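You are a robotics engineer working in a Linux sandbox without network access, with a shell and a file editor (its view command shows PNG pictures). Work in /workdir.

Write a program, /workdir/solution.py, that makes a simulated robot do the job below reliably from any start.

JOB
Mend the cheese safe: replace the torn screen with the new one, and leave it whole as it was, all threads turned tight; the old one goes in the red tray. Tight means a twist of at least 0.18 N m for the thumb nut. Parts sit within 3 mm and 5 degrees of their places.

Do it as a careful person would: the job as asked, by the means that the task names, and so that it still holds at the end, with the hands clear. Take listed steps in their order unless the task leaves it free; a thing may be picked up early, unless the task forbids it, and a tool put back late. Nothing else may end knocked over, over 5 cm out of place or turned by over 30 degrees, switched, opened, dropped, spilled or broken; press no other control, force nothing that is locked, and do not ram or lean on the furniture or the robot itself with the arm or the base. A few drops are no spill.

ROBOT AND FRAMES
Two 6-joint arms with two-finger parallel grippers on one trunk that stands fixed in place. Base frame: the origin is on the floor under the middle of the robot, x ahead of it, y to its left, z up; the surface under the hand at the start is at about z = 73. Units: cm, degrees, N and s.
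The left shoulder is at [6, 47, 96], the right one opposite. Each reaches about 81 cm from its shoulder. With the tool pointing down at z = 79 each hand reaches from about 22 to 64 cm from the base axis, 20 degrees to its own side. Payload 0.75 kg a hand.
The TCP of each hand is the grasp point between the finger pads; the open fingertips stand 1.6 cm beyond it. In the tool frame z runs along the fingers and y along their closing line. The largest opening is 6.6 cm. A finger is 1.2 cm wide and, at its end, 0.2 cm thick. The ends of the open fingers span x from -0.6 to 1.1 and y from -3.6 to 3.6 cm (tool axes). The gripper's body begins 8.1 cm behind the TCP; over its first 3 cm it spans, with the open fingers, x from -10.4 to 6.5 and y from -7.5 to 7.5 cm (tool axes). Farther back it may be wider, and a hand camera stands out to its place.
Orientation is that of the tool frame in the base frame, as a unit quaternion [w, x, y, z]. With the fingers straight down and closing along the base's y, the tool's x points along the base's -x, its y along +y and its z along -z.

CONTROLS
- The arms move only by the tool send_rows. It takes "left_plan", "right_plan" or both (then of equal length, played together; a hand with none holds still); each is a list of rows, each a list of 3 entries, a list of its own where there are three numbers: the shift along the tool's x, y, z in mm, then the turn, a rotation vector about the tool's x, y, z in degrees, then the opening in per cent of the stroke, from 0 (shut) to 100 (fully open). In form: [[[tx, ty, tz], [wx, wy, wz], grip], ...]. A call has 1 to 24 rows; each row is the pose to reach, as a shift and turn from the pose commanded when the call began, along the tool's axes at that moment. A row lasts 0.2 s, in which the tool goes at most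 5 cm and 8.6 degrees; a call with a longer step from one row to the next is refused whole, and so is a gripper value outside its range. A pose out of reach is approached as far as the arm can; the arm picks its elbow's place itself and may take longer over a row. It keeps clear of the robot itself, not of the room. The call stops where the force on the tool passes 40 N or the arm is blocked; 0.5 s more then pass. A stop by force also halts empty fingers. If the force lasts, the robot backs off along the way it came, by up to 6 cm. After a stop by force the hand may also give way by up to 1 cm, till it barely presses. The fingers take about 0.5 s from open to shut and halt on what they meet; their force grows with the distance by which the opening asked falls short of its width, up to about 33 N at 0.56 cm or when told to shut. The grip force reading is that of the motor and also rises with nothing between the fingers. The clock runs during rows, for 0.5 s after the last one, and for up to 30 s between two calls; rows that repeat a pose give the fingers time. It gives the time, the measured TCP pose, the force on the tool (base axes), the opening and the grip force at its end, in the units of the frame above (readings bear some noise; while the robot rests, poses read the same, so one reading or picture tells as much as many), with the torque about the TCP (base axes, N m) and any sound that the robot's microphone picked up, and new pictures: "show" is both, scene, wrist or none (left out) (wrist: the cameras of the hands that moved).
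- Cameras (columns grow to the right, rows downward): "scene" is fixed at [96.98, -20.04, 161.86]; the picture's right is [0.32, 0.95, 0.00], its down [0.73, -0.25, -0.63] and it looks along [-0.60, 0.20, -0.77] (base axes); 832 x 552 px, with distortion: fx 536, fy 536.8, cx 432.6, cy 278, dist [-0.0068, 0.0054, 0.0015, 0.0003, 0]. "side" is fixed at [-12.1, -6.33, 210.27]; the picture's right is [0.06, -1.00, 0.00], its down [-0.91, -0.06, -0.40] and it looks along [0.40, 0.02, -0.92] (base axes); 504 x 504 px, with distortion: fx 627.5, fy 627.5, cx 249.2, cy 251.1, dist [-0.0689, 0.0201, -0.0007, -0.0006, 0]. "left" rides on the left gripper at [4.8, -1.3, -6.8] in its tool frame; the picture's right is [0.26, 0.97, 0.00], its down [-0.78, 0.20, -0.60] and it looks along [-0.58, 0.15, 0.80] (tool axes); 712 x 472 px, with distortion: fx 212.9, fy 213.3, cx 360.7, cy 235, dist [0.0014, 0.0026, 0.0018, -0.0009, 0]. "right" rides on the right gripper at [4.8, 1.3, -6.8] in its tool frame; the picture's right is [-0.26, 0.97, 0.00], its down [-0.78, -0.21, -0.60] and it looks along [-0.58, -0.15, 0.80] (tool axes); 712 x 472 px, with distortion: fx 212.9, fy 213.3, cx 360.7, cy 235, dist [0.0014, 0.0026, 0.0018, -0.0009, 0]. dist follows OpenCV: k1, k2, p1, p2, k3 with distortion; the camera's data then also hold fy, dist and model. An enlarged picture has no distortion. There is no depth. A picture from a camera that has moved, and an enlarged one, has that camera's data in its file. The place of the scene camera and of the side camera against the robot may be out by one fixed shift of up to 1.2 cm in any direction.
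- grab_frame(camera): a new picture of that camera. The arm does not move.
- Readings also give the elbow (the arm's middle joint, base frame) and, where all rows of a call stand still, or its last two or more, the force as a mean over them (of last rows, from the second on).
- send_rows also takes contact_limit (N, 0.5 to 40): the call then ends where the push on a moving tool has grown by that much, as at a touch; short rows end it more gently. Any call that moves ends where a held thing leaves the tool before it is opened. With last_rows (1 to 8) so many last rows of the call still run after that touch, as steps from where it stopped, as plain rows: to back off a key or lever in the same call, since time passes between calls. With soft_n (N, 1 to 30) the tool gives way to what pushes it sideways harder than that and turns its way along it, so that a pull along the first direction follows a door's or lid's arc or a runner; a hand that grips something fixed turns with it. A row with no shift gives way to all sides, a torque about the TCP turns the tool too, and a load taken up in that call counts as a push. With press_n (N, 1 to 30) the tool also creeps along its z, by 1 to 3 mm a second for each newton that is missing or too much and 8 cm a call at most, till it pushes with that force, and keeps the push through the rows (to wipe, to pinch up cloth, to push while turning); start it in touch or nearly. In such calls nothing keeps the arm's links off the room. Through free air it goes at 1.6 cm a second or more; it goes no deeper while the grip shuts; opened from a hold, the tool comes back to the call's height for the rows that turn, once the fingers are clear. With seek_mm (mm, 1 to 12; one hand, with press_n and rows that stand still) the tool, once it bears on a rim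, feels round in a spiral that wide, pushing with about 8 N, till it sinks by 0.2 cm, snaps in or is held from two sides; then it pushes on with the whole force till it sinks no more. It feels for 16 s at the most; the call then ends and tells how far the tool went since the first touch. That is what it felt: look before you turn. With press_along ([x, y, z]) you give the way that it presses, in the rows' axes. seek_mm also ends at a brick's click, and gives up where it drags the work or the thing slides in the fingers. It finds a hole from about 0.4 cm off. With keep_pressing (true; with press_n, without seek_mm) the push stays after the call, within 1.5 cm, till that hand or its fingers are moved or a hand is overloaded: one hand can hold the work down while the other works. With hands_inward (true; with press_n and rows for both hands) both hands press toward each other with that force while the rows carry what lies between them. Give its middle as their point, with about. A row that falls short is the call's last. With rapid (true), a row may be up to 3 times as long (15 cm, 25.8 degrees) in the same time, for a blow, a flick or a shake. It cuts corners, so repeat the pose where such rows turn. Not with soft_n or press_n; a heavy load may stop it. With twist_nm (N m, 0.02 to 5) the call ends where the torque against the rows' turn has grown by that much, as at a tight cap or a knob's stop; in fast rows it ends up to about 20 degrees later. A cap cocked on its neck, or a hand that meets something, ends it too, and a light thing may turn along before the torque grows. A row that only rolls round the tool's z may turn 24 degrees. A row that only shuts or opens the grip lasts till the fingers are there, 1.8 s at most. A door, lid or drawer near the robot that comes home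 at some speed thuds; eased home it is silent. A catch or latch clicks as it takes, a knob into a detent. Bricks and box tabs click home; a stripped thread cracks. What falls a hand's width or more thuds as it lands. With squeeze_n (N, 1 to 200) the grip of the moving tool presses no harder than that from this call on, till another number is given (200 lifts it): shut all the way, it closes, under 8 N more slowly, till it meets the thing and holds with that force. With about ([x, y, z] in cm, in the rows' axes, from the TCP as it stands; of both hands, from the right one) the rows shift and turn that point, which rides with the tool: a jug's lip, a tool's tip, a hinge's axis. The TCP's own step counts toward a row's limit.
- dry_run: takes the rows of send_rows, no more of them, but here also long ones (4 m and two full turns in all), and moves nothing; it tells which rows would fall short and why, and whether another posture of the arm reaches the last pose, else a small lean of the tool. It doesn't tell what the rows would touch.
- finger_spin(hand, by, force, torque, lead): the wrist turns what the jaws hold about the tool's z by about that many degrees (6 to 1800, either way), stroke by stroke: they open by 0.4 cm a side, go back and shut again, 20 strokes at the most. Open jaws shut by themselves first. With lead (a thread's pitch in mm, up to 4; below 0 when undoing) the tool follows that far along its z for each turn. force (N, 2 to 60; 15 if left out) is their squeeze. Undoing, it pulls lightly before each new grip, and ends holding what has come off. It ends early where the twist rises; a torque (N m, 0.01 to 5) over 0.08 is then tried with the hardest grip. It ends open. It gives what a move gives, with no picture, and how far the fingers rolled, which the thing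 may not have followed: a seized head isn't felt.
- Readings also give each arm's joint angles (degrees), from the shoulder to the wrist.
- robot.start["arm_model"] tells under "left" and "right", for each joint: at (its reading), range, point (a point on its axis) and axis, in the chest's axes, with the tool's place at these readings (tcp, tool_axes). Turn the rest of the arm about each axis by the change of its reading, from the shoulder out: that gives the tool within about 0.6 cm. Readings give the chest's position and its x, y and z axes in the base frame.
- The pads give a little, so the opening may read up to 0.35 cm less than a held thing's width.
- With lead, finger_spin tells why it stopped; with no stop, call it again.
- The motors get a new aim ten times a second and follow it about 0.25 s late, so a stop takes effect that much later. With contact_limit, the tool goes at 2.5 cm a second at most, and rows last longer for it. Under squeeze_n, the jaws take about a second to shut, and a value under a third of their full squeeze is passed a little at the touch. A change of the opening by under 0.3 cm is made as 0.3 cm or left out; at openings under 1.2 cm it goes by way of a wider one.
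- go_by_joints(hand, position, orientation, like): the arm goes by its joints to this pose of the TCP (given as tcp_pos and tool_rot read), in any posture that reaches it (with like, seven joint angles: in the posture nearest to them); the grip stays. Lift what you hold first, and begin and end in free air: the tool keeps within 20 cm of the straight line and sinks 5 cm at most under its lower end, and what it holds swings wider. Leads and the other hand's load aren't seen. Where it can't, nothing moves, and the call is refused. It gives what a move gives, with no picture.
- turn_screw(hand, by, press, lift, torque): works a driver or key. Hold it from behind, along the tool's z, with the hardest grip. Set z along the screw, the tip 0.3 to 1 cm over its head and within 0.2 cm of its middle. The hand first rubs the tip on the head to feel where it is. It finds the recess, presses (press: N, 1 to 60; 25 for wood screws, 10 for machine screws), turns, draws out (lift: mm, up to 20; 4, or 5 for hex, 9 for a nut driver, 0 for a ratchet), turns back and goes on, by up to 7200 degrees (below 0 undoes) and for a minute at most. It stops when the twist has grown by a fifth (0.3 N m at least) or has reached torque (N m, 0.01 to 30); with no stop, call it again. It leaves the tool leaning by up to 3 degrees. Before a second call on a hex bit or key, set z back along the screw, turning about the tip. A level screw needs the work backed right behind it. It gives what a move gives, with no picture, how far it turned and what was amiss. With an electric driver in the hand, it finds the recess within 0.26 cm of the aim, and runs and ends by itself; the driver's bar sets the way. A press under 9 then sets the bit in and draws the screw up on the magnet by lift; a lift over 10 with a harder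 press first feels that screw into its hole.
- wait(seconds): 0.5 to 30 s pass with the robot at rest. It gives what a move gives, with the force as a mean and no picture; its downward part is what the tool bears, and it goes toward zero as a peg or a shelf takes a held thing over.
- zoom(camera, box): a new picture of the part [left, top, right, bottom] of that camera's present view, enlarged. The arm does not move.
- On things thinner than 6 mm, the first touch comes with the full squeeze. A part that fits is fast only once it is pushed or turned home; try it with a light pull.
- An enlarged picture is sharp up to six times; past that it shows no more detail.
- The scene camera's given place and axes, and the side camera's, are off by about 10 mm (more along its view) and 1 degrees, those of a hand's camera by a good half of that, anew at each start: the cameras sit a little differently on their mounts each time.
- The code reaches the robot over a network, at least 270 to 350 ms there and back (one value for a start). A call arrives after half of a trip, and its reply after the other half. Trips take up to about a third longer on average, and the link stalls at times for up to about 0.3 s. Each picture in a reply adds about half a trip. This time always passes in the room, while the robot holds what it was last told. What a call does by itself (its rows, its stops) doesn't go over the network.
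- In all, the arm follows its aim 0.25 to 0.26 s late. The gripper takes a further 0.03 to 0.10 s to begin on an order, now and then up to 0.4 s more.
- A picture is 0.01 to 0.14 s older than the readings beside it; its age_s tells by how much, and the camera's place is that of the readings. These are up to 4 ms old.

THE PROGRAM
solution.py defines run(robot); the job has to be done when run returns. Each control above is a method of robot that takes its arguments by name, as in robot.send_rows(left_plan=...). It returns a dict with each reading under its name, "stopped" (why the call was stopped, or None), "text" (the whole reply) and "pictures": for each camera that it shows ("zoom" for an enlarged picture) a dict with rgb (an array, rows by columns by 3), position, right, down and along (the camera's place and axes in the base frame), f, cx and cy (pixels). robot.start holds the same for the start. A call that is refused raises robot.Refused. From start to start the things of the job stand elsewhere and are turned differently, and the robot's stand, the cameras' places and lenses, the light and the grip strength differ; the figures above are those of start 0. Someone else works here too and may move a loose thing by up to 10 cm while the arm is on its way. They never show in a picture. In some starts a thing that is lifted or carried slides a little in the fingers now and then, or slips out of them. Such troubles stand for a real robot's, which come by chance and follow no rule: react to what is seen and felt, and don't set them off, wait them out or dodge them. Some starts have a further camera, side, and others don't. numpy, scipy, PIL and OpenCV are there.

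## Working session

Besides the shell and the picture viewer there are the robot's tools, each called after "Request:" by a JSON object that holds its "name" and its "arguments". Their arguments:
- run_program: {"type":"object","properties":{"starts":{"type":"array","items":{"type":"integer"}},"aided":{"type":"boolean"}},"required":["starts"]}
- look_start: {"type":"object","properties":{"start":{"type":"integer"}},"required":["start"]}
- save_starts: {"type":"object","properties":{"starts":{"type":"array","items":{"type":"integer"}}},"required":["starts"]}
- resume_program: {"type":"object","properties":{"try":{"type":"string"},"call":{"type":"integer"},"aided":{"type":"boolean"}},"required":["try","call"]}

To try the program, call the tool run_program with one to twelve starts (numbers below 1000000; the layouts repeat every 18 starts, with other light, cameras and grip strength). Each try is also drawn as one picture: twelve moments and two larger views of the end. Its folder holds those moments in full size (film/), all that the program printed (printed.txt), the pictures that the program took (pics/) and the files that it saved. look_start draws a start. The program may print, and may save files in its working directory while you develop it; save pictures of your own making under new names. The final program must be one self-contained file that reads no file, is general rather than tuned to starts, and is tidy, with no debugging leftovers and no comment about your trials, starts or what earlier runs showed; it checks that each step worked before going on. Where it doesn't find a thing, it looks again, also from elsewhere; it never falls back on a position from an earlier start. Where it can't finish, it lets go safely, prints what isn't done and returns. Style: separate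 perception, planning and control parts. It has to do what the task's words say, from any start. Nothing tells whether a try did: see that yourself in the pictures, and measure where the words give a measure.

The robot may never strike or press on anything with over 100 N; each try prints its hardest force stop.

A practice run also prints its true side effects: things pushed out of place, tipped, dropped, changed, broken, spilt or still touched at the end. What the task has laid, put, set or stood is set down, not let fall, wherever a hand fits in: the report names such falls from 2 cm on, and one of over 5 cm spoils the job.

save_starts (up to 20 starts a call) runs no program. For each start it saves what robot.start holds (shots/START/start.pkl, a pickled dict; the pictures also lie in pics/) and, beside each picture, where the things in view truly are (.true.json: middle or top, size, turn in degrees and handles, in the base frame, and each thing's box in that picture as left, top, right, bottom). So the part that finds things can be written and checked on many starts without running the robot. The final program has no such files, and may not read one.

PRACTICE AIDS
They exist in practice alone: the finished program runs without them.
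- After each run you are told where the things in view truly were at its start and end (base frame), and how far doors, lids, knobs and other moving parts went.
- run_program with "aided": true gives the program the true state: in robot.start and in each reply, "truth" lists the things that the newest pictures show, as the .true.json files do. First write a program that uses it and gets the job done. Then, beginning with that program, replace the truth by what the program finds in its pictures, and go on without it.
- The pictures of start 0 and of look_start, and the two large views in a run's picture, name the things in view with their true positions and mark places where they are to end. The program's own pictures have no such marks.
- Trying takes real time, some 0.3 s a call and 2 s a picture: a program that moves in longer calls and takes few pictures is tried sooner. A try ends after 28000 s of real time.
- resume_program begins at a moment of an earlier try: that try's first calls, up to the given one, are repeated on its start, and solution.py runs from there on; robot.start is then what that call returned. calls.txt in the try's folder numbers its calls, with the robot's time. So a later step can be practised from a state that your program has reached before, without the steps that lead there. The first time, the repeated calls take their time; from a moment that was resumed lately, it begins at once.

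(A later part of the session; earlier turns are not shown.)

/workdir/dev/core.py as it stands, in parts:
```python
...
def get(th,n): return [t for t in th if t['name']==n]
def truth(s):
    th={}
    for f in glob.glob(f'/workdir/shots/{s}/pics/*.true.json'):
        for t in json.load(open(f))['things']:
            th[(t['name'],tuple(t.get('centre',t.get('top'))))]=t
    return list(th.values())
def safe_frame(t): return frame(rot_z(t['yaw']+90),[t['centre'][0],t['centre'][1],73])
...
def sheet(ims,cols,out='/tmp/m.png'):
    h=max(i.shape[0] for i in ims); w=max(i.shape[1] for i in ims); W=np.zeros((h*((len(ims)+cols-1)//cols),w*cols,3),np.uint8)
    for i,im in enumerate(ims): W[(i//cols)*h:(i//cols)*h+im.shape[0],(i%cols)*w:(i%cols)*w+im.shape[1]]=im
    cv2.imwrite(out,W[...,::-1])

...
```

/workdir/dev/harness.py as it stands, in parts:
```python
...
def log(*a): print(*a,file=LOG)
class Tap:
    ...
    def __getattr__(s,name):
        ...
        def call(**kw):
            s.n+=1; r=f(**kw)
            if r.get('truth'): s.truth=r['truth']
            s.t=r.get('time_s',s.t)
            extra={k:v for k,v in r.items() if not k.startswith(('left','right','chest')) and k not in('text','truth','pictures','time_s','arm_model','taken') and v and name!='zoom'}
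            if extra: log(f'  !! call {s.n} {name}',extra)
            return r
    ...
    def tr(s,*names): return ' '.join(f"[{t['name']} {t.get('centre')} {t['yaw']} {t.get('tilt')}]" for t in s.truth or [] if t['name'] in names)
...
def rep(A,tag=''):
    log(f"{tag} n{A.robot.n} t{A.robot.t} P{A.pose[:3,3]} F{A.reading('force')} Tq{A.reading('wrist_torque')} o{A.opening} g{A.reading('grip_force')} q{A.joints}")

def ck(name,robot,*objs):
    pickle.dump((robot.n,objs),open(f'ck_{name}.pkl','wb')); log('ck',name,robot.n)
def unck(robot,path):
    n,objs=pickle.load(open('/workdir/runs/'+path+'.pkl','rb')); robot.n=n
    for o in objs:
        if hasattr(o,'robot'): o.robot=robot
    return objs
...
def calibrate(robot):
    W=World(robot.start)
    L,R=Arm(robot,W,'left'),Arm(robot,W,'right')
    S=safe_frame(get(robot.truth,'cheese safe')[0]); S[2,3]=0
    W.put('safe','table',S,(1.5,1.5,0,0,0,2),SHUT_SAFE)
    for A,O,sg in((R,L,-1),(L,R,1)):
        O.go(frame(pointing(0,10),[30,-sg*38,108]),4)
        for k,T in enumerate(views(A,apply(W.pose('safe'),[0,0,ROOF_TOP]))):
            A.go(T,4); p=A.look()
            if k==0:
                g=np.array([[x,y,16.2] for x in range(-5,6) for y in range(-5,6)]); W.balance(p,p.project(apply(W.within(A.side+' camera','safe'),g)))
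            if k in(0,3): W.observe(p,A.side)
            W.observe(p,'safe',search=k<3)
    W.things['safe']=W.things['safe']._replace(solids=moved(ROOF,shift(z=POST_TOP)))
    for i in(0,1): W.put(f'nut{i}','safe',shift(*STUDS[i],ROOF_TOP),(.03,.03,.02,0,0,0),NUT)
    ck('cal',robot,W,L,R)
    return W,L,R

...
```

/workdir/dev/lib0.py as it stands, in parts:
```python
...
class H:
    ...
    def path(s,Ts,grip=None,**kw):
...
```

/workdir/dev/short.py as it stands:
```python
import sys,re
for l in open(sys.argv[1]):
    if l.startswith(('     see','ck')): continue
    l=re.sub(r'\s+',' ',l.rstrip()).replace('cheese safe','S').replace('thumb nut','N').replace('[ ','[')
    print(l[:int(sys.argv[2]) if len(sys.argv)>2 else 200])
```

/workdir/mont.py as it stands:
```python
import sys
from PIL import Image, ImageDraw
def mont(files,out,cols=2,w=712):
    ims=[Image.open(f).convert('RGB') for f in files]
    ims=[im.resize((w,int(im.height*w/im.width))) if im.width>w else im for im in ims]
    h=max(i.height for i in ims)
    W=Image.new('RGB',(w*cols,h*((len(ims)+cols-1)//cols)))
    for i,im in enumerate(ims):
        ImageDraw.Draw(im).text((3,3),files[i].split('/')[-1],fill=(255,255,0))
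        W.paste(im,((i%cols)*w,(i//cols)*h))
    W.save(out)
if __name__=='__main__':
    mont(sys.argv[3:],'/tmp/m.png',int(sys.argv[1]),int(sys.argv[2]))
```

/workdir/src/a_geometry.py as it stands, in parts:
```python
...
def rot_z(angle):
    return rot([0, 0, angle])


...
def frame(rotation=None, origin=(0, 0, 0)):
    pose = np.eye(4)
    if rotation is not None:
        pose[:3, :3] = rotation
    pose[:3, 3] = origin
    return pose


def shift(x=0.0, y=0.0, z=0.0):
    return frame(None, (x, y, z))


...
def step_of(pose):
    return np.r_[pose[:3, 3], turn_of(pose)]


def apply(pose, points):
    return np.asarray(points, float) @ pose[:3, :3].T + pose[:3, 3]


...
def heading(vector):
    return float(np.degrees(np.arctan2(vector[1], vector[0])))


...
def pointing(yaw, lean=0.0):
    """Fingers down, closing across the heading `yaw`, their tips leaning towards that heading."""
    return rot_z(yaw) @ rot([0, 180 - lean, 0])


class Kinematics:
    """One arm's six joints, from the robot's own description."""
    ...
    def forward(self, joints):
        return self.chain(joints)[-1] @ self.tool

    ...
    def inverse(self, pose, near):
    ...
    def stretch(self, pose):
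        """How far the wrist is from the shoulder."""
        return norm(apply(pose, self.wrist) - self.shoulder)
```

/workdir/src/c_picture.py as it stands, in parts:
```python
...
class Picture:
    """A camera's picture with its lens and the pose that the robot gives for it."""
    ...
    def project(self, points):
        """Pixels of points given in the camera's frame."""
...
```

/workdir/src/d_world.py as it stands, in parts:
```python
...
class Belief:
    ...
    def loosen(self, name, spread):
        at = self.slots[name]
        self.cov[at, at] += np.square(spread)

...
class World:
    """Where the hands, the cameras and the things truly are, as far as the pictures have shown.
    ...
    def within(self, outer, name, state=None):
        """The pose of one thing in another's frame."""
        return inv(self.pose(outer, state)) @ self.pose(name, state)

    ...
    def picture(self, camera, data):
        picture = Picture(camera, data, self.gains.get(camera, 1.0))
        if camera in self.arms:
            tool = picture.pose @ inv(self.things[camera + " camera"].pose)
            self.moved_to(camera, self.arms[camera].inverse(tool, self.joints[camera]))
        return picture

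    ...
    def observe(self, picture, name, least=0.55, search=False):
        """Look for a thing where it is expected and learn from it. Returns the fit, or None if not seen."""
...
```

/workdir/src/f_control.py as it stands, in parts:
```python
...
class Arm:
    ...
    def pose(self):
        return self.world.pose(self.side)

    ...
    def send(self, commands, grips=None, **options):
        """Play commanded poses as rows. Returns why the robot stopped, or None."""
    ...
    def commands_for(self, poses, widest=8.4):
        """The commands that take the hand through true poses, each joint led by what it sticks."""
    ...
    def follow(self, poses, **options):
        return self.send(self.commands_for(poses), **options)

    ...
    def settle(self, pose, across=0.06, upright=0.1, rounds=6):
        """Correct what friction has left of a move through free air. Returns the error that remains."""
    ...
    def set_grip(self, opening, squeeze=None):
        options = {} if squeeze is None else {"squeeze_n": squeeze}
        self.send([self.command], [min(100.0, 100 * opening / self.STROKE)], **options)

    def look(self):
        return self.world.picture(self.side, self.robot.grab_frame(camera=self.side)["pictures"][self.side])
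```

```bash
cd /workdir; df -h . | tail -1; cat > dev/ex.py <<'E'
from harness import *
def plan(A,c):
    az=heading(c-A.kinematics.shoulder); best=[]
    for lean in range(0,38,6):
        half=max((h for h in range(0,151,2) if A.kinematics.stretch(frame(pointing(az+h,lean),c))<59.3),default=0)
        best.append((half-0.3*lean,lean,half))
    return az,*max(best)[1:]
def nutgrip(yaw,lean,p,deep=0.7):
    s,c=np.sin(np.radians(lean)),np.cos(np.radians(lean)); ax=0.25*lean/35
    return frame(pointing(yaw,lean),p+[0,0,1.1])@shift(-ax,0,-(FINGER_END-(deep-(0.78-ax)*s)/c))
def strokes(robot,W,A,name,turns,steer=.45):
    home=W.pose(name)[:3,3]; sg=np.sign(turns)
    az,lean,half=plan(A,home+[0,0,2]); log(A.side,az,lean,half); half*=sg
    def at(yaw,p,up=0): return nutgrip(yaw,lean,p+[0,0,up],0.7+min(0.3,max(0,W.within('safe',name)[2,3]-ROOF_TOP)))
    def see(tag):
        W.belief.loosen('safe',(.15,.15,0,0,0,1)); W.belief.loosen(name,(0,0,.03,0,0,0)); p=W.picture(A.side,A.reply['pictures'][A.side]); W.observe(p,'safe'); W.observe(p,name)
        log(tag,'nut',W.within('safe',name)[:3,3],'off home',W.pose(name)[:3,3]-home,robot.tr('thumb nut','cheese safe'))
    A.grip=60; N=lambda:W.pose(name)[:3,3]
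    A.go(at(az-half,N(),6),show='wrist'); see('above')
    A.go(at(az-half,N()),1,show='wrist')
    pace,opt=(20,dict(rapid=True)) if lean==0 else (8,{}); n=int(np.ceil(2*abs(half)/pace)); total=0; k=0
    while 1:
        see(f'stroke {k} turned {total}'); k+=1
        T=at(az-half,N()); e=inv(T)@A.pose; log('   err',step_of(e))
        if norm(e[:3,3])>.25: log('   settle',A.settle(T,.15,.2,3))
        p0=N(); d=(home-p0)*[1,1,0]; d=d*min(1,steer/max(norm(d),1e-6)); up=np.array([0,0,.1*2*half/360])
        ch=A.command; cs=A.commands_for([at(az-half+2*half*(i+1)/n,p0+up*(i+1)/n+d*min(1,3*(i+1)/n)) for i in range(n)],pace+4*(lean==0)+.4)
        A.send([ch]+cs+[cs[-1]],[0]*(len(cs)+2),squeeze_n=20,**opt); rep(A,'   turned'); total+=2*half
        if abs(total)>=360*abs(turns): return
        ch=A.command; cs=A.commands_for([at(az+half-2*half*(i+1)/n,N()) for i in range(n)],pace+4*(lean==0)+.4)
        A.send([ch]+cs,[60]*(len(cs)+1),show='wrist',**opt)
def up(A,h,pace=1,**o): A.go(shift(z=h)@A.pose,pace,**o)
def lower(A,h,limit=5,step=.15):
    P=A.pose; r=A.follow([shift(z=-step*(i+1))@P for i in range(int(round(h/step)))],contact_limit=limit); rep(A,f'lowered {r} by {P[2,3]-A.pose[2,3]:.2f}')
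def shot(robot,A,tag,box=(250,100,470,320)):
    r=robot.grab_frame(camera=A.side)['pictures'][A.side]; z=robot.zoom(camera=A.side,box=list(box))['pictures']['zoom'] if box else None
    pickle.dump((A.world,r,z,robot.truth),open(f'shot_{tag}.pkl','wb')); cv2.imwrite(f'shot_{tag}.jpg',r['rgb'][...,::-1])
    if box: cv2.imwrite(f'zoom_{tag}.jpg',z['rgb'][...,::-1])
    return A.world.picture(A.side,r)
E
cat > solution.py <<'E'
import sys; sys.path.insert(0,'/workdir/dev')
from ex import *
def run(robot):
    robot=Tap(robot); W,L,R=unck(robot,'008_start0/ck_h16'); SAVE[:]=[True,W.solids]; A=L
    def park(name,xy,lean):
        W.put(name,'left',W.within('left',name),(.1,.1,.1,1,1,0)); h=W.pose(name)[2,3]
        up(A,1.5,.3); rep(A,'lifted'); p=shot(robot,A,name+'_lifted'); W.observe(p,name); W.observe(p,'safe'); log(robot.tr('thumb nut','cheese safe'))
        up(A,4); p=shot(robot,A,name+'_stud')
        T=frame(pointing(0,lean)); T[:3,3]=np.r_[xy,73.8]-(T@W.within('left',name))[:3,3]
        A.go(shift(z=20)@T); A.go(T); shot(robot,A,name+'_low'); log(robot.tr('thumb nut'),W.pose(name)[:3,3]); lower(A,1.8); A.set_grip(4.5); shot(robot,A,name+'_down'); log(robot.tr('thumb nut'),W.pose(name)[:3,3])
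        W.put(name,'table',shift(*xy,0),(.3,.3,0,0,0,0)); up(A,22,3)
    park('nut0',(60,39),0); ck('n0',robot,W,L,R)
    strokes(robot,W,A,'nut1',6.7); park('nut1',(63,48),36); ck('n1',robot,W,L,R)
    p=A.look(); S=W.pose('safe'); A.grip=80
    K=lambda h:frame(pointing(heading(W.pose('safe')[:3,0])-45),apply(W.pose('safe'),[0,0,18.8+h]))
    A.go(K(8)); W.belief.loosen('safe',(.3,.3,0,0,0,2)); W.observe(shot(robot,A,'knob8'),'safe'); A.go(K(0),1); W.observe(shot(robot,A,'knob0'),'safe'); log(A.settle(K(0)))
    A.set_grip(0,30); rep(A,'knob'); ck('knob',robot,W,L,R); G=inv(A.pose)@W.pose('safe')@shift(z=POST_TOP)
    up(A,4,.4); rep(A,'roof up'); shot(robot,A,'roofup',None); log(robot.tr('safe roof','cheese safe')); robot.zoom(camera='scene',box=[420,170,620,370])
    T=frame(rot_z(0),[44,42,73.8])@inv(G); A.go(shift(z=19)@T); A.go(T); rep(A); A.look(); log(robot.tr('safe roof')); lower(A,2); A.set_grip(5); up(A,5); shot(robot,A,'roofdown',None); log(robot.tr('safe roof')); up(A,22,3); ck('roof',robot,W,L,R)
    S=W.pose('safe'); y=heading(S[:3,0])
    for k,(c,yaw,lean,roll) in enumerate((((0,0,24),-45,0,0),((-7.4,4,19),-45,0,0),((-9,0,19),-90,0,0),((-7,-7,18),-45,0,0),((-7,0,20),0,0,180),((0,0,20),-45,0,90))):
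        A.go(frame(pointing(y+yaw,lean)@rot_z(np.clip(roll,-120,120)),apply(S,c))); shot(robot,A,f'in{k}',(200,60,520,380))
    robot.zoom(camera='scene',box=[420,190,620,390]); ck('in',robot,W,L,R)
E
```

```text
/dev/vda        252G  2.0G   80G   3% /
```

Request:
{"name": "resume_program", "arguments": {"try": "008_start0", "call": 99, "aided": true}}

```text
start 0: the program ran to its end; ended at 604 s after 145 calls; force stops 0; side effects: none; picture: runs/009_start0/film.png
truly, at the start (base frame, cm): cheese safe middle [45.0, 12.9, 81.8], turned -84.0 degrees; new screen middle [61.1, 23.0, 80.4], turned -96.0 degrees; fly screen middle [45.7, 5.5, 81.6], turned 6.0 degrees; fly screen middle [52.3, 13.6, 81.6], turned -84.0 degrees; fly screen middle [44.2, 20.2, 81.6], turned 6.0 degrees; safe roof middle [45.0, 12.9, 90.2], turned -84.0 degrees; thumb nut middle [36.4, 19.7, 90.0], turned -84.0 degrees; thumb nut middle [53.5, 6.0, 90.0], turned -84.0 degrees; torn screen middle [37.6, 12.1, 81.6], turned -84.0 degrees; scrap tray top [55.4, -27.1, 73.4], turned 88.0 degrees; screen holder middle [61.1, 23.0, 74.5], turned -96.0 degrees; red tray middle [55.4, -27.1, 74.2], turned 88.0 degrees
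truly, at the end (base frame, cm): cheese safe middle [44.8, 11.1, 81.8], turned -75.0 degrees; new screen middle [61.1, 23.0, 80.4], turned -96.0 degrees; fly screen middle [46.8, 3.9, 81.6], turned 16.0 degrees; fly screen middle [51.9, 13.0, 81.6], turned -75.0 degrees; fly screen middle [42.9, 18.2, 81.6], turned 15.0 degrees; safe roof middle [44.9, 42.0, 75.0], turned -90.0 degrees; thumb nut middle [59.9, 38.3, 73.8], turned -138.0 degrees; thumb nut middle [64.1, 47.6, 73.8], turned -133.0 degrees; torn screen middle [37.7, 9.1, 81.6], turned -75.0 degrees; scrap tray top [55.4, -27.1, 73.4], turned 88.0 degrees; screen holder middle [61.1, 23.0, 74.5], turned -96.0 degrees; red tray middle [55.4, -27.1, 74.2], turned 88.0 degrees
```

```bash
cd /workdir; python dev/short.py runs/009_start0/log.txt | grep -vE "^( turned| err| settle)" | cut -c1-185; cd runs/009_start0; python ../../mont.py 3 520 zoom_nut0_lifted.jpg zoom_nut0_stud.jpg zoom_nut1_lifted.jpg zoom_nut1_down.jpg shot_roofup.jpg shot_roofdown.jpg
```

```text
lifted n100 t271.2 P[36.63 19.02 92.7 ] F[0. -1.2 -5.8] Tq[-0.05 -0.09 -0.08] o2.45 g18.7 q[44.06 15.22 95.81 -4.02 68.6 149.9 ]
[S [45.2, 12.6, 81.8] -84.0 0] [N [36.7, 19.2, 92.0] -30.0 1] [N [53.7, 5.8, 90.0] -84.0 0]
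[N [60.1, 38.6, 74.2] -139.0 1] [N [53.7, 5.8, 90.0] -84.0 0] [59.96 38.64 73.66]
 !! call 110 send_rows {'stopped': "stopped in row 3 (left hand): the force on the tool changed by as much as was asked; the commanded pose now lies on the row's line, as far along as t
lowered stopped in row 3 (left hand): the force on the tool changed by as much as was asked; the commanded pose now lies on the row's line, as far along as the tool got by 0.41 n110 t28
[N [59.9, 38.3, 73.8] -138.0 0] [N [53.7, 5.8, 90.0] -84.0 0] [59.84 38.4 73.23]
left -41.01607688793683 36 58
above nut [7.72 -7.74 16.2 ] off home [0.07 0.25 0.01] [S [45.2, 12.6, 81.8] -84.0 0] [N [59.9, 38.3, 73.8] -138.0 0] [N [53.7, 5.8, 90.0] -84.0 0]
stroke 0 turned 0 nut [7.72 -7.74 16.2 ] off home [0.09 0.35 0.01] [S [45.2, 12.6, 81.8] -84.0 0] [N [59.9, 38.3, 73.8] -138.0 0] [N [53.7, 5.8, 90.0] -84.0 0]
stroke 1 turned 116.0 nut [7.72 -7.73 16.23] off home [0.33 0.43 0.03] [S [44.9, 11.7, 81.8] -80.0 0] [N [59.9, 38.3, 73.8] -138.0 0] [N [54.0, 5.5, 90.0] 32.0 0]
stroke 2 turned 232.0 nut [7.72 -7.72 16.26] off home [0.35 0.38 0.06] [S [44.9, 11.7, 81.8] -79.0 0] [N [59.9, 38.3, 73.8] -138.0 0] [N [54.0, 5.5, 90.1] 151.0 0]
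stroke 3 turned 348.0 nut [7.71 -7.72 16.29] off home [0.35 0.34 0.09] [S [44.9, 11.6, 81.8] -79.0 0] [N [59.9, 38.3, 73.8] -138.0 0] [N [54.0, 5.5, 90.1] -89.0 0]
stroke 4 turned 464.0 nut [7.71 -7.71 16.33] off home [0.37 0.35 0.12] [S [44.9, 11.5, 81.8] -79.0 0] [N [59.9, 38.3, 73.8] -138.0 0] [N [54.0, 5.5, 90.1] 30.0 0]
stroke 5 turned 580.0 nut [7.71 -7.71 16.36] off home [0.46 0.51 0.15] [S [44.9, 11.6, 81.8] -78.0 0] [N [59.9, 38.3, 73.8] -138.0 0] [N [54.1, 5.7, 90.2] 151.0 0]
stroke 6 turned 696.0 nut [7.71 -7.7 16.4 ] off home [0.49 0.53 0.19] [S [44.9, 11.5, 81.8] -77.0 0] [N [59.9, 38.3, 73.8] -138.0 0] [N [54.2, 5.7, 90.2] -91.0 0]
stroke 7 turned 812.0 nut [7.71 -7.7 16.43] off home [0.51 0.51 0.22] [S [44.9, 11.5, 81.8] -77.0 0] [N [59.9, 38.3, 73.8] -138.0 0] [N [54.2, 5.7, 90.2] 29.0 0]
stroke 8 turned 928.0 nut [7.71 -7.7 16.47] off home [0.51 0.52 0.25] [S [44.9, 11.4, 81.8] -77.0 0] [N [59.9, 38.3, 73.8] -138.0 0] [N [54.2, 5.7, 90.3] 149.0 0]
stroke 9 turned 1044.0 nut [7.71 -7.69 16.5 ] off home [0.49 0.5 0.28] [S [44.8, 11.4, 81.8] -77.0 0] [N [59.9, 38.3, 73.8] -138.0 0] [N [54.2, 5.7, 90.3] -91.0 0]
stroke 10 turned 1160.0 nut [7.71 -7.69 16.54] off home [0.49 0.52 0.32] [S [44.8, 11.4, 81.8] -76.0 0] [N [59.9, 38.3, 73.8] -138.0 0] [N [54.2, 5.7, 90.3] 28.0 0]
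stroke 11 turned 1276.0 nut [7.71 -7.68 16.57] off home [0.5 0.52 0.35] [S [44.8, 11.3, 81.8] -76.0 0] [N [59.9, 38.3, 73.8] -138.0 0] [N [54.2, 5.7, 90.4] 146.0 0]
stroke 12 turned 1392.0 nut [7.71 -7.68 16.61] off home [0.5 0.51 0.39] [S [44.8, 11.2, 81.8] -76.0 0] [N [59.9, 38.3, 73.8] -138.0 0] [N [54.2, 5.6, 90.4] -95.0 0]
stroke 13 turned 1508.0 nut [7.71 -7.68 16.64] off home [0.52 0.48 0.41] [S [44.8, 11.2, 81.8] -75.0 0] [N [59.9, 38.3, 73.8] -138.0 0] [N [54.2, 5.6, 90.4] 22.0 0]
stroke 14 turned 1624.0 nut [7.71 -7.68 16.67] off home [0.54 0.48 0.44] [S [44.7, 11.1, 81.8] -75.0 0] [N [59.9, 38.3, 73.8] -138.0 0] [N [54.2, 5.6, 90.5] 140.0 0]
stroke 15 turned 1740.0 nut [7.71 -7.68 16.71] off home [0.51 0.47 0.47] [S [44.7, 11.1, 81.8] -75.0 0] [N [59.9, 38.3, 73.8] -138.0 0] [N [54.2, 5.6, 90.5] -103.0 0]
stroke 16 turned 1856.0 nut [7.71 -7.67 16.74] off home [0.6 0.37 0.51] [S [44.7, 11.1, 81.8] -75.0 0] [N [59.9, 38.3, 73.8] -138.0 0] [N [54.2, 5.6, 90.5] 13.0 0]
stroke 17 turned 1972.0 nut [7.71 -7.67 16.78] off home [0.57 0.48 0.56] [S [44.7, 11.1, 81.8] -75.0 0] [N [59.9, 38.3, 73.8] -138.0 0] [N [54.2, 5.6, 90.6] 128.0 0]
stroke 18 turned 2088.0 nut [7.71 -7.66 16.83] off home [0.65 0.34 0.6 ] [S [44.7, 11.1, 81.8] -75.0 0] [N [59.9, 38.3, 73.8] -138.0 0] [N [54.3, 5.6, 90.6] -116.0 0]
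stroke 19 turned 2204.0 nut [7.71 -7.66 16.85] off home [0.65 0.32 0.63] [S [44.7, 11.0, 81.8] -75.0 0] [N [59.9, 38.3, 73.8] -138.0 0] [N [54.2, 5.6, 90.6] 3.0 0]
stroke 20 turned 2320.0 nut [7.71 -7.66 16.85] off home [0.63 0.5 0.63] [S [44.8, 11.1, 81.8] -74.0 0] [N [59.9, 38.3, 73.8] -138.0 0] [N [54.3, 5.7, 90.6] 123.0 0]
lifted n186 t524.6 P[53.56 5.57 92.43] F[-11.3 15. -3.1] Tq[-0.05 -0.15 0.03] o2.47 g19.0 q[52.71 55.06 34.49 -38.2 77.52 71.2 ]
[S [44.8, 11.1, 81.8] -75.0 0] [N [59.9, 38.3, 73.8] -138.0 0] [N [54.1, 5.7, 91.5] -116.0 1]
[N [59.9, 38.3, 73.8] -138.0 0] [N [63.5, 47.7, 74.9] -134.0 1] [63.44 48.1 74.4 ]
lowered None by 0.95 n196 t540.3 P[63.17 47.94 75.23] F[-9.4 -1.9 7.2] Tq[-0.04 0.18 0.01] o2.47 g19.0 q[0.44 44.19 94.4 7. 3.14 -11.1 ]
[N [59.9, 38.3, 73.8] -138.0 0] [N [64.1, 47.6, 73.8] -133.0 0] [64.09 48.09 73.32]
[-0. -0.02 -0. ]
knob n214 t562.9 P[44.68 10.98 91.82] F[11.1 -11.2 0.3] Tq[0.12 0.18 0.09] o2.68 g33.3 q[44.59 38.28 59.93 -4.4 81.14 12.4 ]
roof up n215 t566.0 P[44.61 11.03 95.4 ] F[-0.2 0.2 -6.6] Tq[-0.04 -0.12 0.09] o2.68 g33.3 q[44.64 37.52 54.39 -4.52 87.68 12.2 ]
[S [44.8, 11.1, 81.8] -75.0 0] [safe roof [44.8, 11.2, 93.9] -75.0 0]
 n219 t573.0 P[44.34 42.06 78.09] F[1.7 0.6 1.7] Tq[-0.04 0.06 -0.05] o2.68 g33.0 q[8.73 25.85 112.73 -3.69 39.43 -39.3 ]
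[safe roof [44.7, 42.2, 76.1] -90.0 1]
 !! call 221 send_rows {'stopped': "stopped in row 6 (left hand): the force on the tool changed by as much as was asked; the commanded pose now lies on the row's line, as far along as t
lowered stopped in row 6 (left hand): the force on the tool changed by as much as was asked; the commanded pose now lies on the row's line, as far along as the tool got by 0.31 n221 t57
[safe roof [44.9, 42.0, 75.0] -90.0 0]
```

View /tmp/m.png

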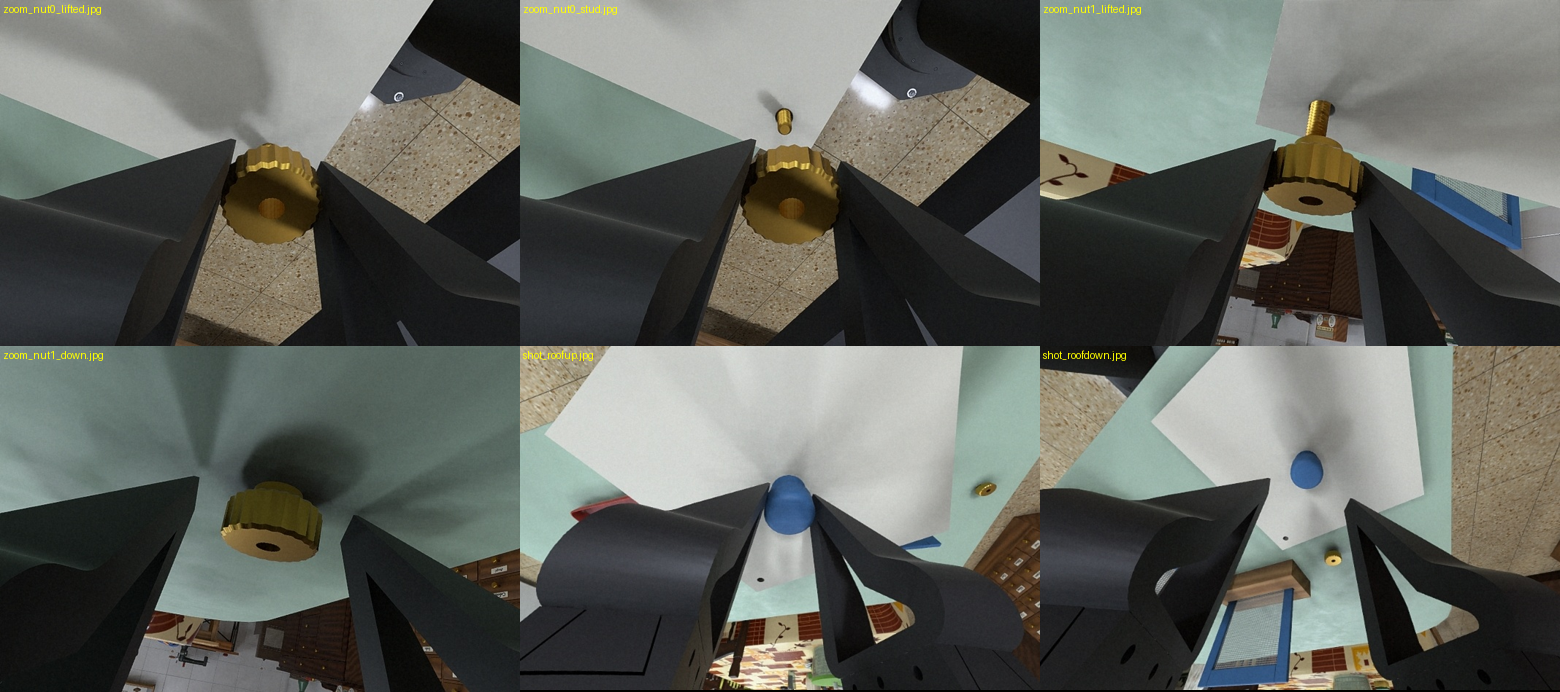

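```bash
cd /workdir/runs/009_start0; python ../../mont.py 3 530 shot_in0.jpg shot_in1.jpg shot_in2.jpg shot_in3.jpg shot_in4.jpg shot_in5.jpg; cp /tmp/m.png /tmp/m1.png;  python ../../mont.py 2 760 zoom_in1.jpg zoom_in3.jpg zoom_in4.jpg $(ls pics/*zoom*.png | tail -1)
```

```text
(no output)
```

View /tmp/m1.png

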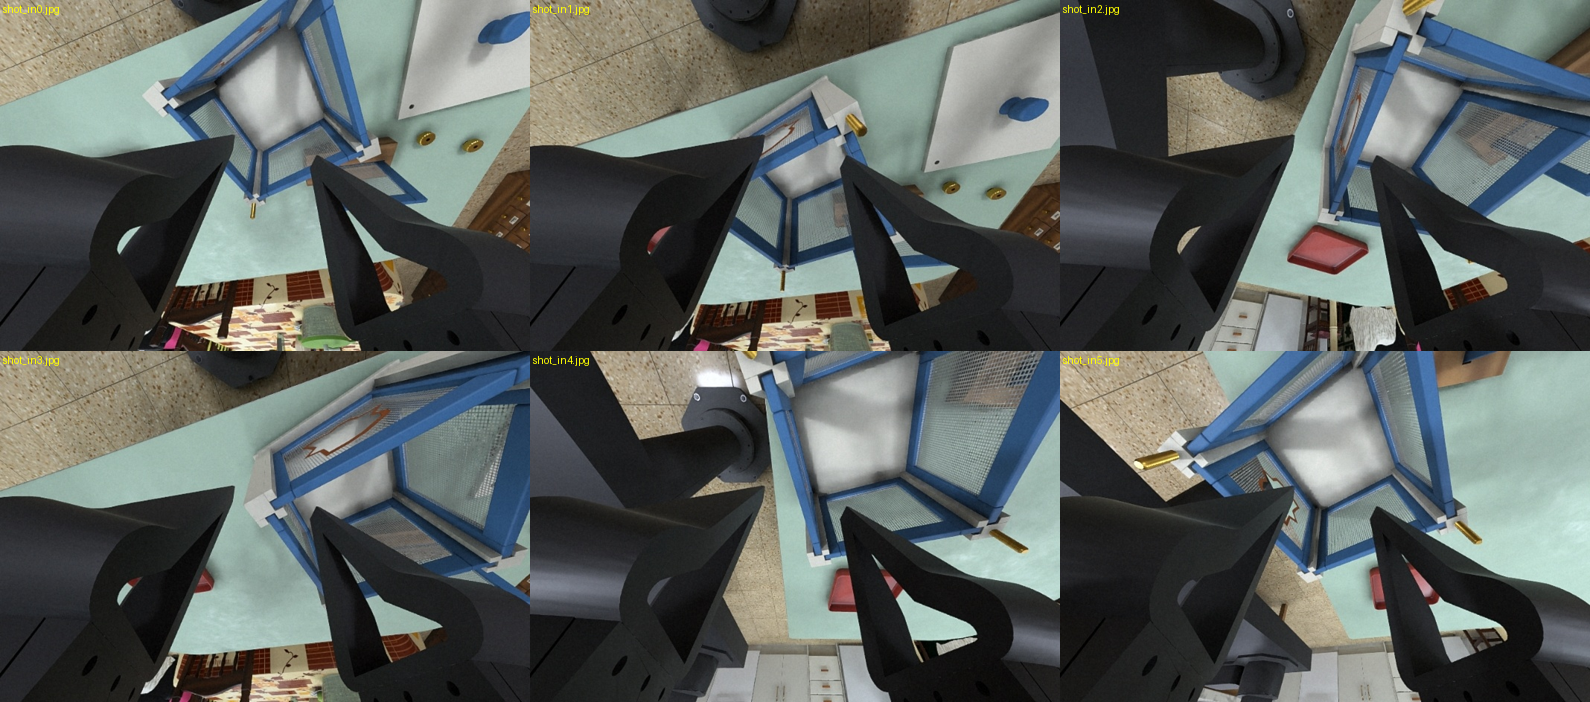

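View /tmp/m.png

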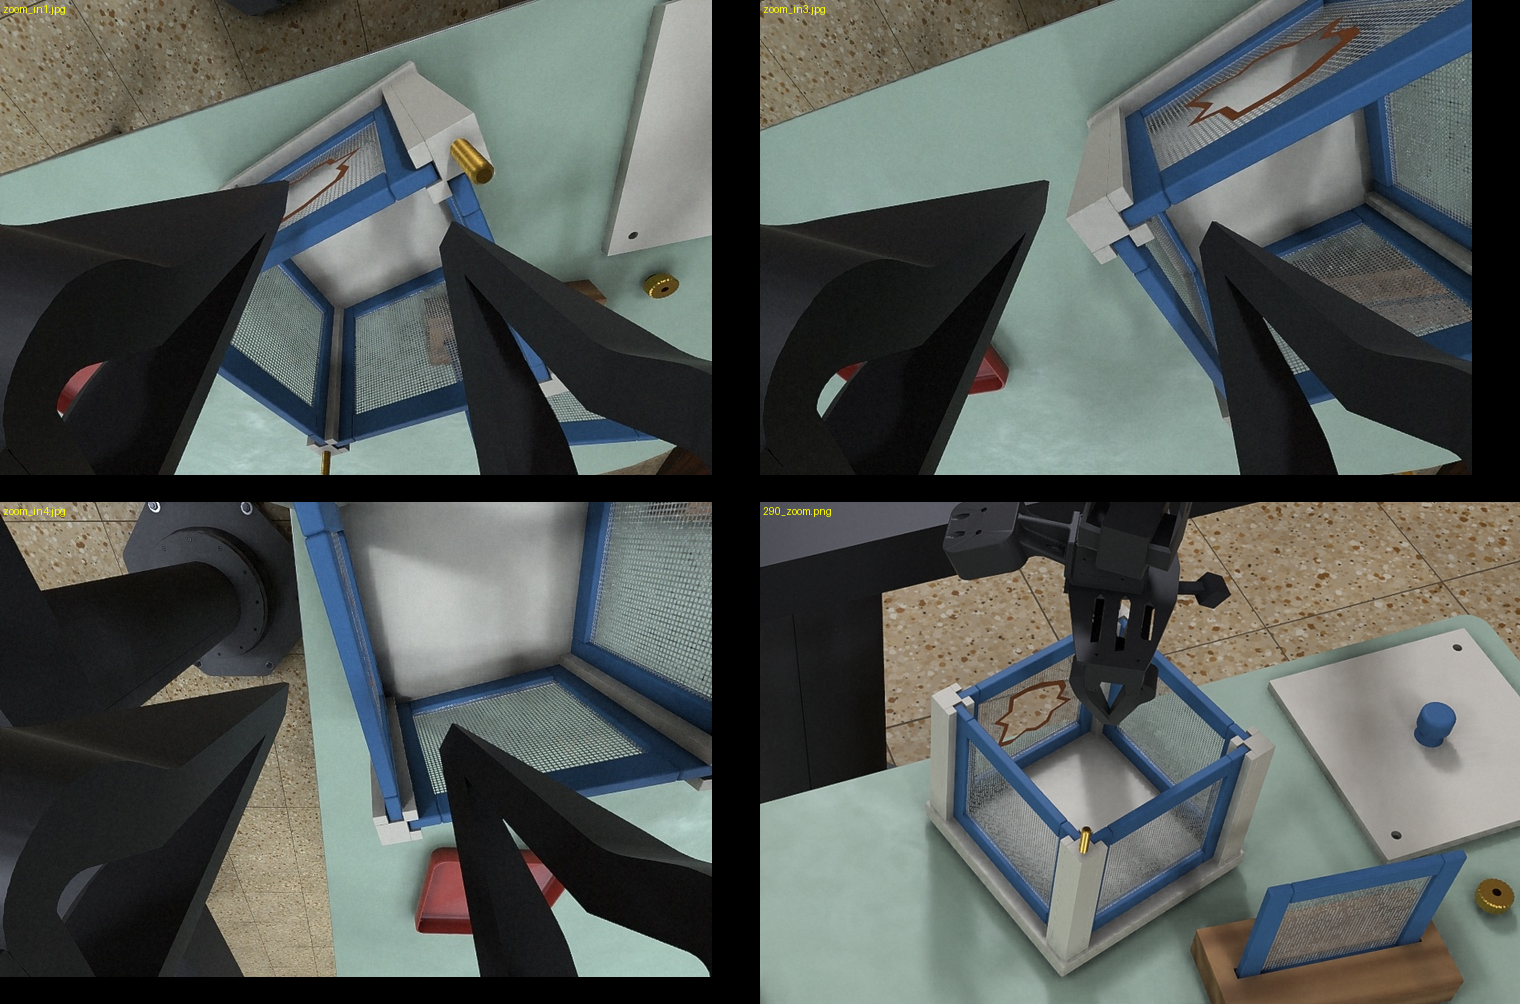

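```bash
cd /workdir/dev; cat > t11.py <<'E'
from core import *
def rect(tag,cam,F,u,v,k,zoom=True,grid=.5,fix=np.eye(4)):
    W,r,z,th=pickle.load(open(f'/workdir/runs/{tag}.pkl','rb')); W.picture(cam,r); p=Picture(cam,z if zoom else r)
    T=W.within(cam+' camera','safe')@fix@F
    U,V=np.meshgrid(np.arange(u[0],u[1],1/k),np.arange(v[1],v[0],-1/k))
    px=p.project(apply(T,np.stack([U,V,0*U],-1).reshape(-1,3))).reshape(*U.shape,2).astype(np.float32)
    im=cv2.remap(p.rgb,px[...,0],px[...,1],cv2.INTER_CUBIC); o=im.copy()
    for a in np.arange(np.ceil(u[0]/grid)*grid,u[1],grid):
        x=int(round((a-u[0])*k)); cv2.line(o,(x,0),(x,9999),(255,255,0),1)
        if abs(a%1)<1e-6: cv2.putText(im,f'{a:g}',(x+2,12),0,.45,(255,0,0),1); cv2.putText(o,f'{a:g}',(x+2,12),0,.45,(255,0,0),1)
    for a in np.arange(np.ceil(v[0]/grid)*grid,v[1],grid):
        y=int(round((v[1]-a)*k)); cv2.line(o,(0,y),(9999,y),(255,255,0),1)
        if abs(a%1)<1e-6: cv2.putText(im,f'{a:g}',(2,y-2),0,.45,(255,0,0),1); cv2.putText(o,f'{a:g}',(2,y-2),0,.45,(255,0,0),1)
    return cv2.addWeighted(im,.65,o,.35,0)
if __name__=='__main__':
    Z=shift(z=15.2)
    ims=[rect('009_start0/shot_in1','left',Z,(-9.5,-4.5),(4.5,9.5),100),rect('009_start0/shot_in3','left',Z,(-9.5,-4.5),(-9.5,-4.5),100),rect('009_start0/shot_in2','left',Z,(-9.5,-4.5),(4.5,9.5),100,False)]
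    X=frame(np.array([[0,0,1],[1,0,0],[0,1,0.]]),(7.05,0,0))
    ims+=[rect('009_start0/shot_in1','left',X,(-10,10),(-2,18),25,grid=1),rect('009_start0/shot_in4','left',X,(-10,10),(-2,18),25,False,grid=1),rect('009_start0/shot_in0','left',Z,(-10,10),(-10,10),25,False,grid=1)]
    sheet(ims,3)
E
python t11.py
```

```text
(no output)
```

View /tmp/m.png

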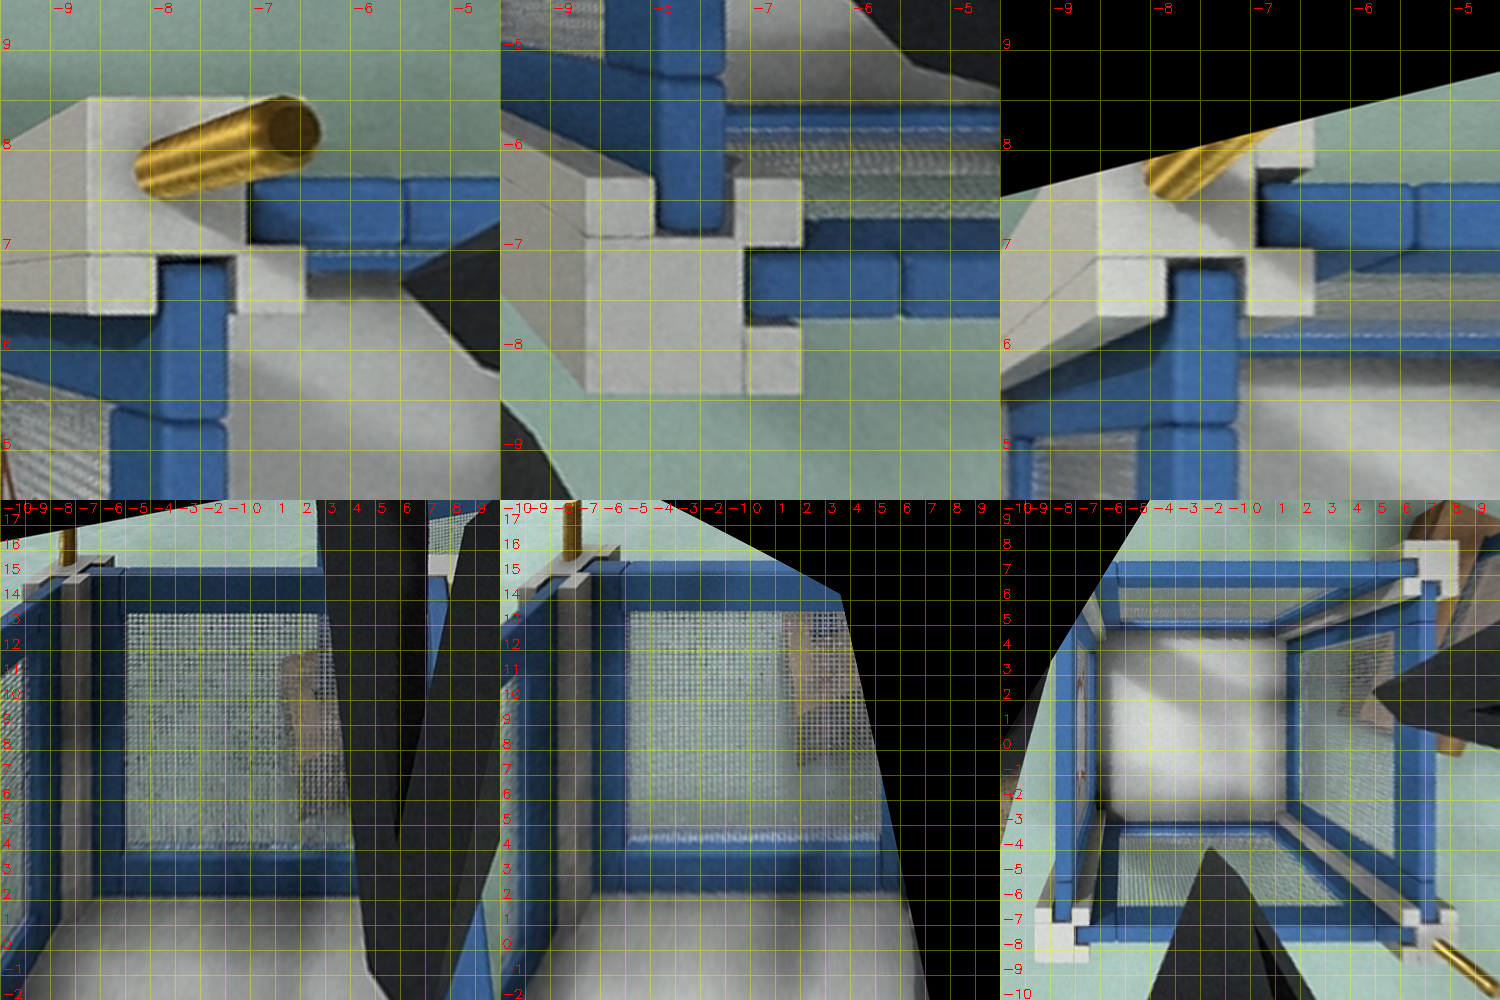

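```bash
cd /workdir; cat > solution.py <<'E'
import sys; sys.path.insert(0,'/workdir/dev')
from ex import *
def run(robot):
    robot=Tap(robot); W=World(robot.start); rg=np.random.default_rng(1)
    L,R=Arm(robot,W,'left'),Arm(robot,W,'right'); R.go(frame(pointing(0,10),[30,-38,108]),4); A=L
    for k in range(32):
        while 1:
            az=rg.uniform(-60,-10); d=rg.uniform(35,66); P=A.kinematics.shoulder+rot_z(az)@[d,0,0]; P[2]=rg.uniform(99,104)
            lean=rg.choice([0,0,25,35]); T=frame(pointing(az+rg.uniform(-1,1)*(140 if lean==0 else 55),lean),P)
            if A.kinematics.stretch(T)<59.3: break
        q0=A.joints; q1=A.kinematics.inverse(T,[-az,20,80,0,80,0]); n=int(max(abs(q1-q0).max()/5,1))+1
        if abs(q1[5])>170 or abs(q1[3])>90: continue
        A.follow([A.kinematics.forward(q0+(q1-q0)*(i+1)/n) for i in range(n)])
        A.send([A.command]*2)
        T=shift(z=-2)@T; A.go(T,.7)
        A.settle(T,.01,.01,3)
E
cat > dev/t12.py <<'E'
from core import *
def need(K,F,z):
    out=[]
    for off in (0,2,3.5):
        for lean in range(0,61,5):
            best=min(K.stretch(F@frame(pointing(-90*sg,lean),[0,sg*off,z])) for sg in(1,-1))
            if best<59.5: out.append(lean); break
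        else: out.append(None)
    return out
for s in range(18):
    st=pickle.load(open(f'/workdir/shots/{s}/start.pkl','rb')); th=truth(s)
    S=safe_frame(get(th,'cheese safe')[0])@shift(-7.4); K={h:Kinematics(st,h) for h in('left','right')}
    n=(get(th,'new screen')+get(th,'screen holder'))[0]; N=safe_frame(n)
    print(s,'L top',need(K['left'],S,29.2),'R top',need(K['right'],S,29.2),'L holder',need(K['left'],N,16.5),'R holder',need(K['right'],N,16.5))
E
cd dev; python t12.py
```

```text
0 L top [0, 0, 0] R top [50, 40, 40] L holder [25, 20, 15] R holder [None, None, None]
1 L top [0, 0, 0] R top [35, 30, 25] L holder [0, 0, 0] R holder [None, None, None]
2 L top [15, 10, 5] R top [10, 0, 0] L holder [0, 0, 0] R holder [None, None, None]
3 L top [10, 5, 0] R top [20, 10, 10] L holder [0, 0, 0] R holder [None, None, None]
4 L top [0, 0, 0] R top [25, 20, 20] L holder [10, 5, 0] R holder [None, None, None]
5 L top [0, 0, 0] R top [35, 30, 25] L holder [35, 30, 30] R holder [None, None, None]
6 L top [0, 0, 0] R top [20, 15, 15] L holder [0, 0, 0] R holder [None, None, None]
7 L top [5, 0, 0] R top [15, 10, 10] L holder [0, 0, 0] R holder [None, None, None]
8 L top [0, 0, 0] R top [10, 5, 0] L holder [0, 0, 0] R holder [None, None, None]
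9 L top [10, 5, 0] R top [0, 0, 0] L holder [0, 0, 0] R holder [None, None, None]
10 L top [0, 0, 0] R top [35, 30, 25] L holder [0, 0, 0] R holder [None, None, None]
11 L top [0, 0, 0] R top [20, 15, 10] L holder [0, 0, 0] R holder [None, None, None]
12 L top [0, 0, 0] R top [40, 40, 40] L holder [0, 0, 0] R holder [None, None, None]
13 L top [5, 0, 0] R top [15, 5, 5] L holder [0, 0, 0] R holder [None, None, None]
14 L top [0, 0, 0] R top [None, None, None] L holder [0, 0, 0] R holder [None, None, None]
15 L top [0, 0, 0] R top [20, 15, 10] L holder [0, 0, 0] R holder [None, None, None]
16 L top [0, 0, 0] R top [55, 50, 50] L holder [0, 0, 0] R holder [None, None, None]
17 L top [0, 0, 0] R top [15, 5, 5] L holder [50, 45, 40] R holder [None, None, None]
```

Request:
{"name": "run_program", "arguments": {"starts": [0,1,2], "aided": true}}

```text
start 0: the program ran to its end; ended at 310 s after 196 calls; force stops 0; side effects: none; picture: runs/010_start0/film.png
truly, at the start (base frame, cm): cheese safe middle [45.0, 12.9, 81.8], turned -84.0 degrees; new screen middle [61.1, 23.0, 80.4], turned -96.0 degrees; fly screen middle [45.7, 5.5, 81.6], turned 6.0 degrees; fly screen middle [52.3, 13.6, 81.6], turned -84.0 degrees; fly screen middle [44.2, 20.2, 81.6], turned 6.0 degrees; safe roof middle [45.0, 12.9, 90.2], turned -84.0 degrees; thumb nut middle [36.4, 19.7, 90.0], turned -84.0 degrees; thumb nut middle [53.5, 6.0, 90.0], turned -84.0 degrees; torn screen middle [37.6, 12.1, 81.6], turned -84.0 degrees; scrap tray top [55.4, -27.1, 73.4], turned 88.0 degrees; screen holder middle [61.1, 23.0, 74.5], turned -96.0 degrees; red tray middle [55.4, -27.1, 74.2], turned 88.0 degrees
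truly, at the end (base frame, cm): cheese safe middle [45.0, 12.9, 81.8], turned -84.0 degrees; new screen middle [61.1, 23.0, 80.4], turned -96.0 degrees; fly screen middle [45.7, 5.5, 81.6], turned 6.0 degrees; fly screen middle [52.3, 13.6, 81.6], turned -84.0 degrees; fly screen middle [44.2, 20.2, 81.6], turned 6.0 degrees; safe roof middle [45.0, 12.9, 90.2], turned -84.0 degrees; thumb nut middle [36.4, 19.7, 90.0], turned -84.0 degrees; thumb nut middle [53.5, 6.0, 90.0], turned -84.0 degrees; torn screen middle [37.6, 12.1, 81.6], turned -84.0 degrees; scrap tray top [55.4, -27.1, 73.4], turned 88.0 degrees; screen holder middle [61.1, 23.0, 74.5], turned -96.0 degrees; red tray middle [55.4, -27.1, 74.2], turned 88.0 degrees

start 1: the program ran to its end; ended at 307 s after 196 calls; force stops 0; side effects: none; picture: runs/010_start1/film.png
truly, at the start (base frame, cm): cheese safe middle [47.0, 7.0, 81.8], turned -87.0 degrees; new screen middle [54.6, 33.5, 80.4], turned -86.0 degrees; fly screen middle [47.4, -0.3, 81.6], turned 3.0 degrees; fly screen middle [54.4, 7.4, 81.6], turned -87.0 degrees; fly screen middle [46.7, 14.4, 81.6], turned 3.0 degrees; safe roof middle [47.0, 7.0, 90.2], turned -87.0 degrees; thumb nut middle [38.9, 14.4, 90.0], turned -87.0 degrees; thumb nut middle [55.2, -0.3, 90.0], turned -87.0 degrees; torn screen middle [39.6, 6.7, 81.6], turned -87.0 degrees; scrap tray top [57.3, -19.4, 73.4], turned -68.0 degrees; screen holder middle [54.6, 33.5, 74.5], turned -86.0 degrees
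truly, at the end (base frame, cm): cheese safe middle [47.0, 7.0, 81.8], turned -87.0 degrees; new screen middle [54.6, 33.5, 80.4], turned -86.0 degrees; fly screen middle [47.4, -0.3, 81.6], turned 3.0 degrees; fly screen middle [54.4, 7.4, 81.6], turned -87.0 degrees; fly screen middle [46.7, 14.4, 81.6], turned 3.0 degrees; safe roof middle [47.0, 7.0, 90.2], turned -87.0 degrees; thumb nut middle [38.9, 14.4, 90.0], turned -87.0 degrees; thumb nut middle [55.2, -0.3, 90.0], turned -87.0 degrees; torn screen middle [39.6, 6.7, 81.6], turned -87.0 degrees; scrap tray top [57.3, -19.4, 73.4], turned -68.0 degrees; red tray middle [57.3, -19.4, 74.2], turned -68.0 degrees; screen holder middle [54.6, 33.5, 74.5], turned -86.0 degrees

start 2: the program ran to its end; ended at 305 s after 196 calls; force stops 0; side effects: none; picture: runs/010_start2/film.png
truly, at the start (base frame, cm): cheese safe middle [43.8, -1.4, 81.8], turned -92.0 degrees; new screen middle [56.6, 30.7, 80.4], turned -98.0 degrees; fly screen middle [43.6, -8.8, 81.6], turned -2.0 degrees; fly screen middle [51.2, -1.6, 81.6], turned -92.0 degrees; fly screen middle [44.0, 6.0, 81.6], turned -2.0 degrees; safe roof middle [43.8, -1.4, 90.2], turned -92.0 degrees; thumb nut middle [36.3, 6.6, 90.0], turned -92.0 degrees; thumb nut middle [51.3, -9.4, 90.0], turned -92.0 degrees; torn screen middle [36.4, -1.2, 81.6], turned -92.0 degrees; scrap tray top [45.5, -25.1, 73.4], turned -88.0 degrees; red tray middle [45.5, -25.1, 74.2], turned -88.0 degrees; screen holder middle [56.6, 30.7, 74.5], turned -98.0 degrees
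truly, at the end (base frame, cm): cheese safe middle [43.8, -1.4, 81.8], turned -92.0 degrees; new screen middle [56.6, 30.7, 80.4], turned -98.0 degrees; fly screen middle [43.6, -8.8, 81.6], turned -2.0 degrees; fly screen middle [51.2, -1.6, 81.6], turned -92.0 degrees; fly screen middle [44.0, 6.0, 81.6], turned -2.0 degrees; safe roof middle [43.8, -1.4, 90.2], turned -92.0 degrees; thumb nut middle [36.3, 6.6, 90.0], turned -92.0 degrees; thumb nut middle [51.3, -9.4, 90.0], turned -92.0 degrees; torn screen middle [36.4, -1.2, 81.6], turned -92.0 degrees; scrap tray top [45.5, -25.1, 73.4], turned -88.0 degrees; red tray middle [45.5, -25.1, 74.2], turned -88.0 degrees; screen holder middle [56.6, 30.7, 74.5], turned -98.0 degrees
```

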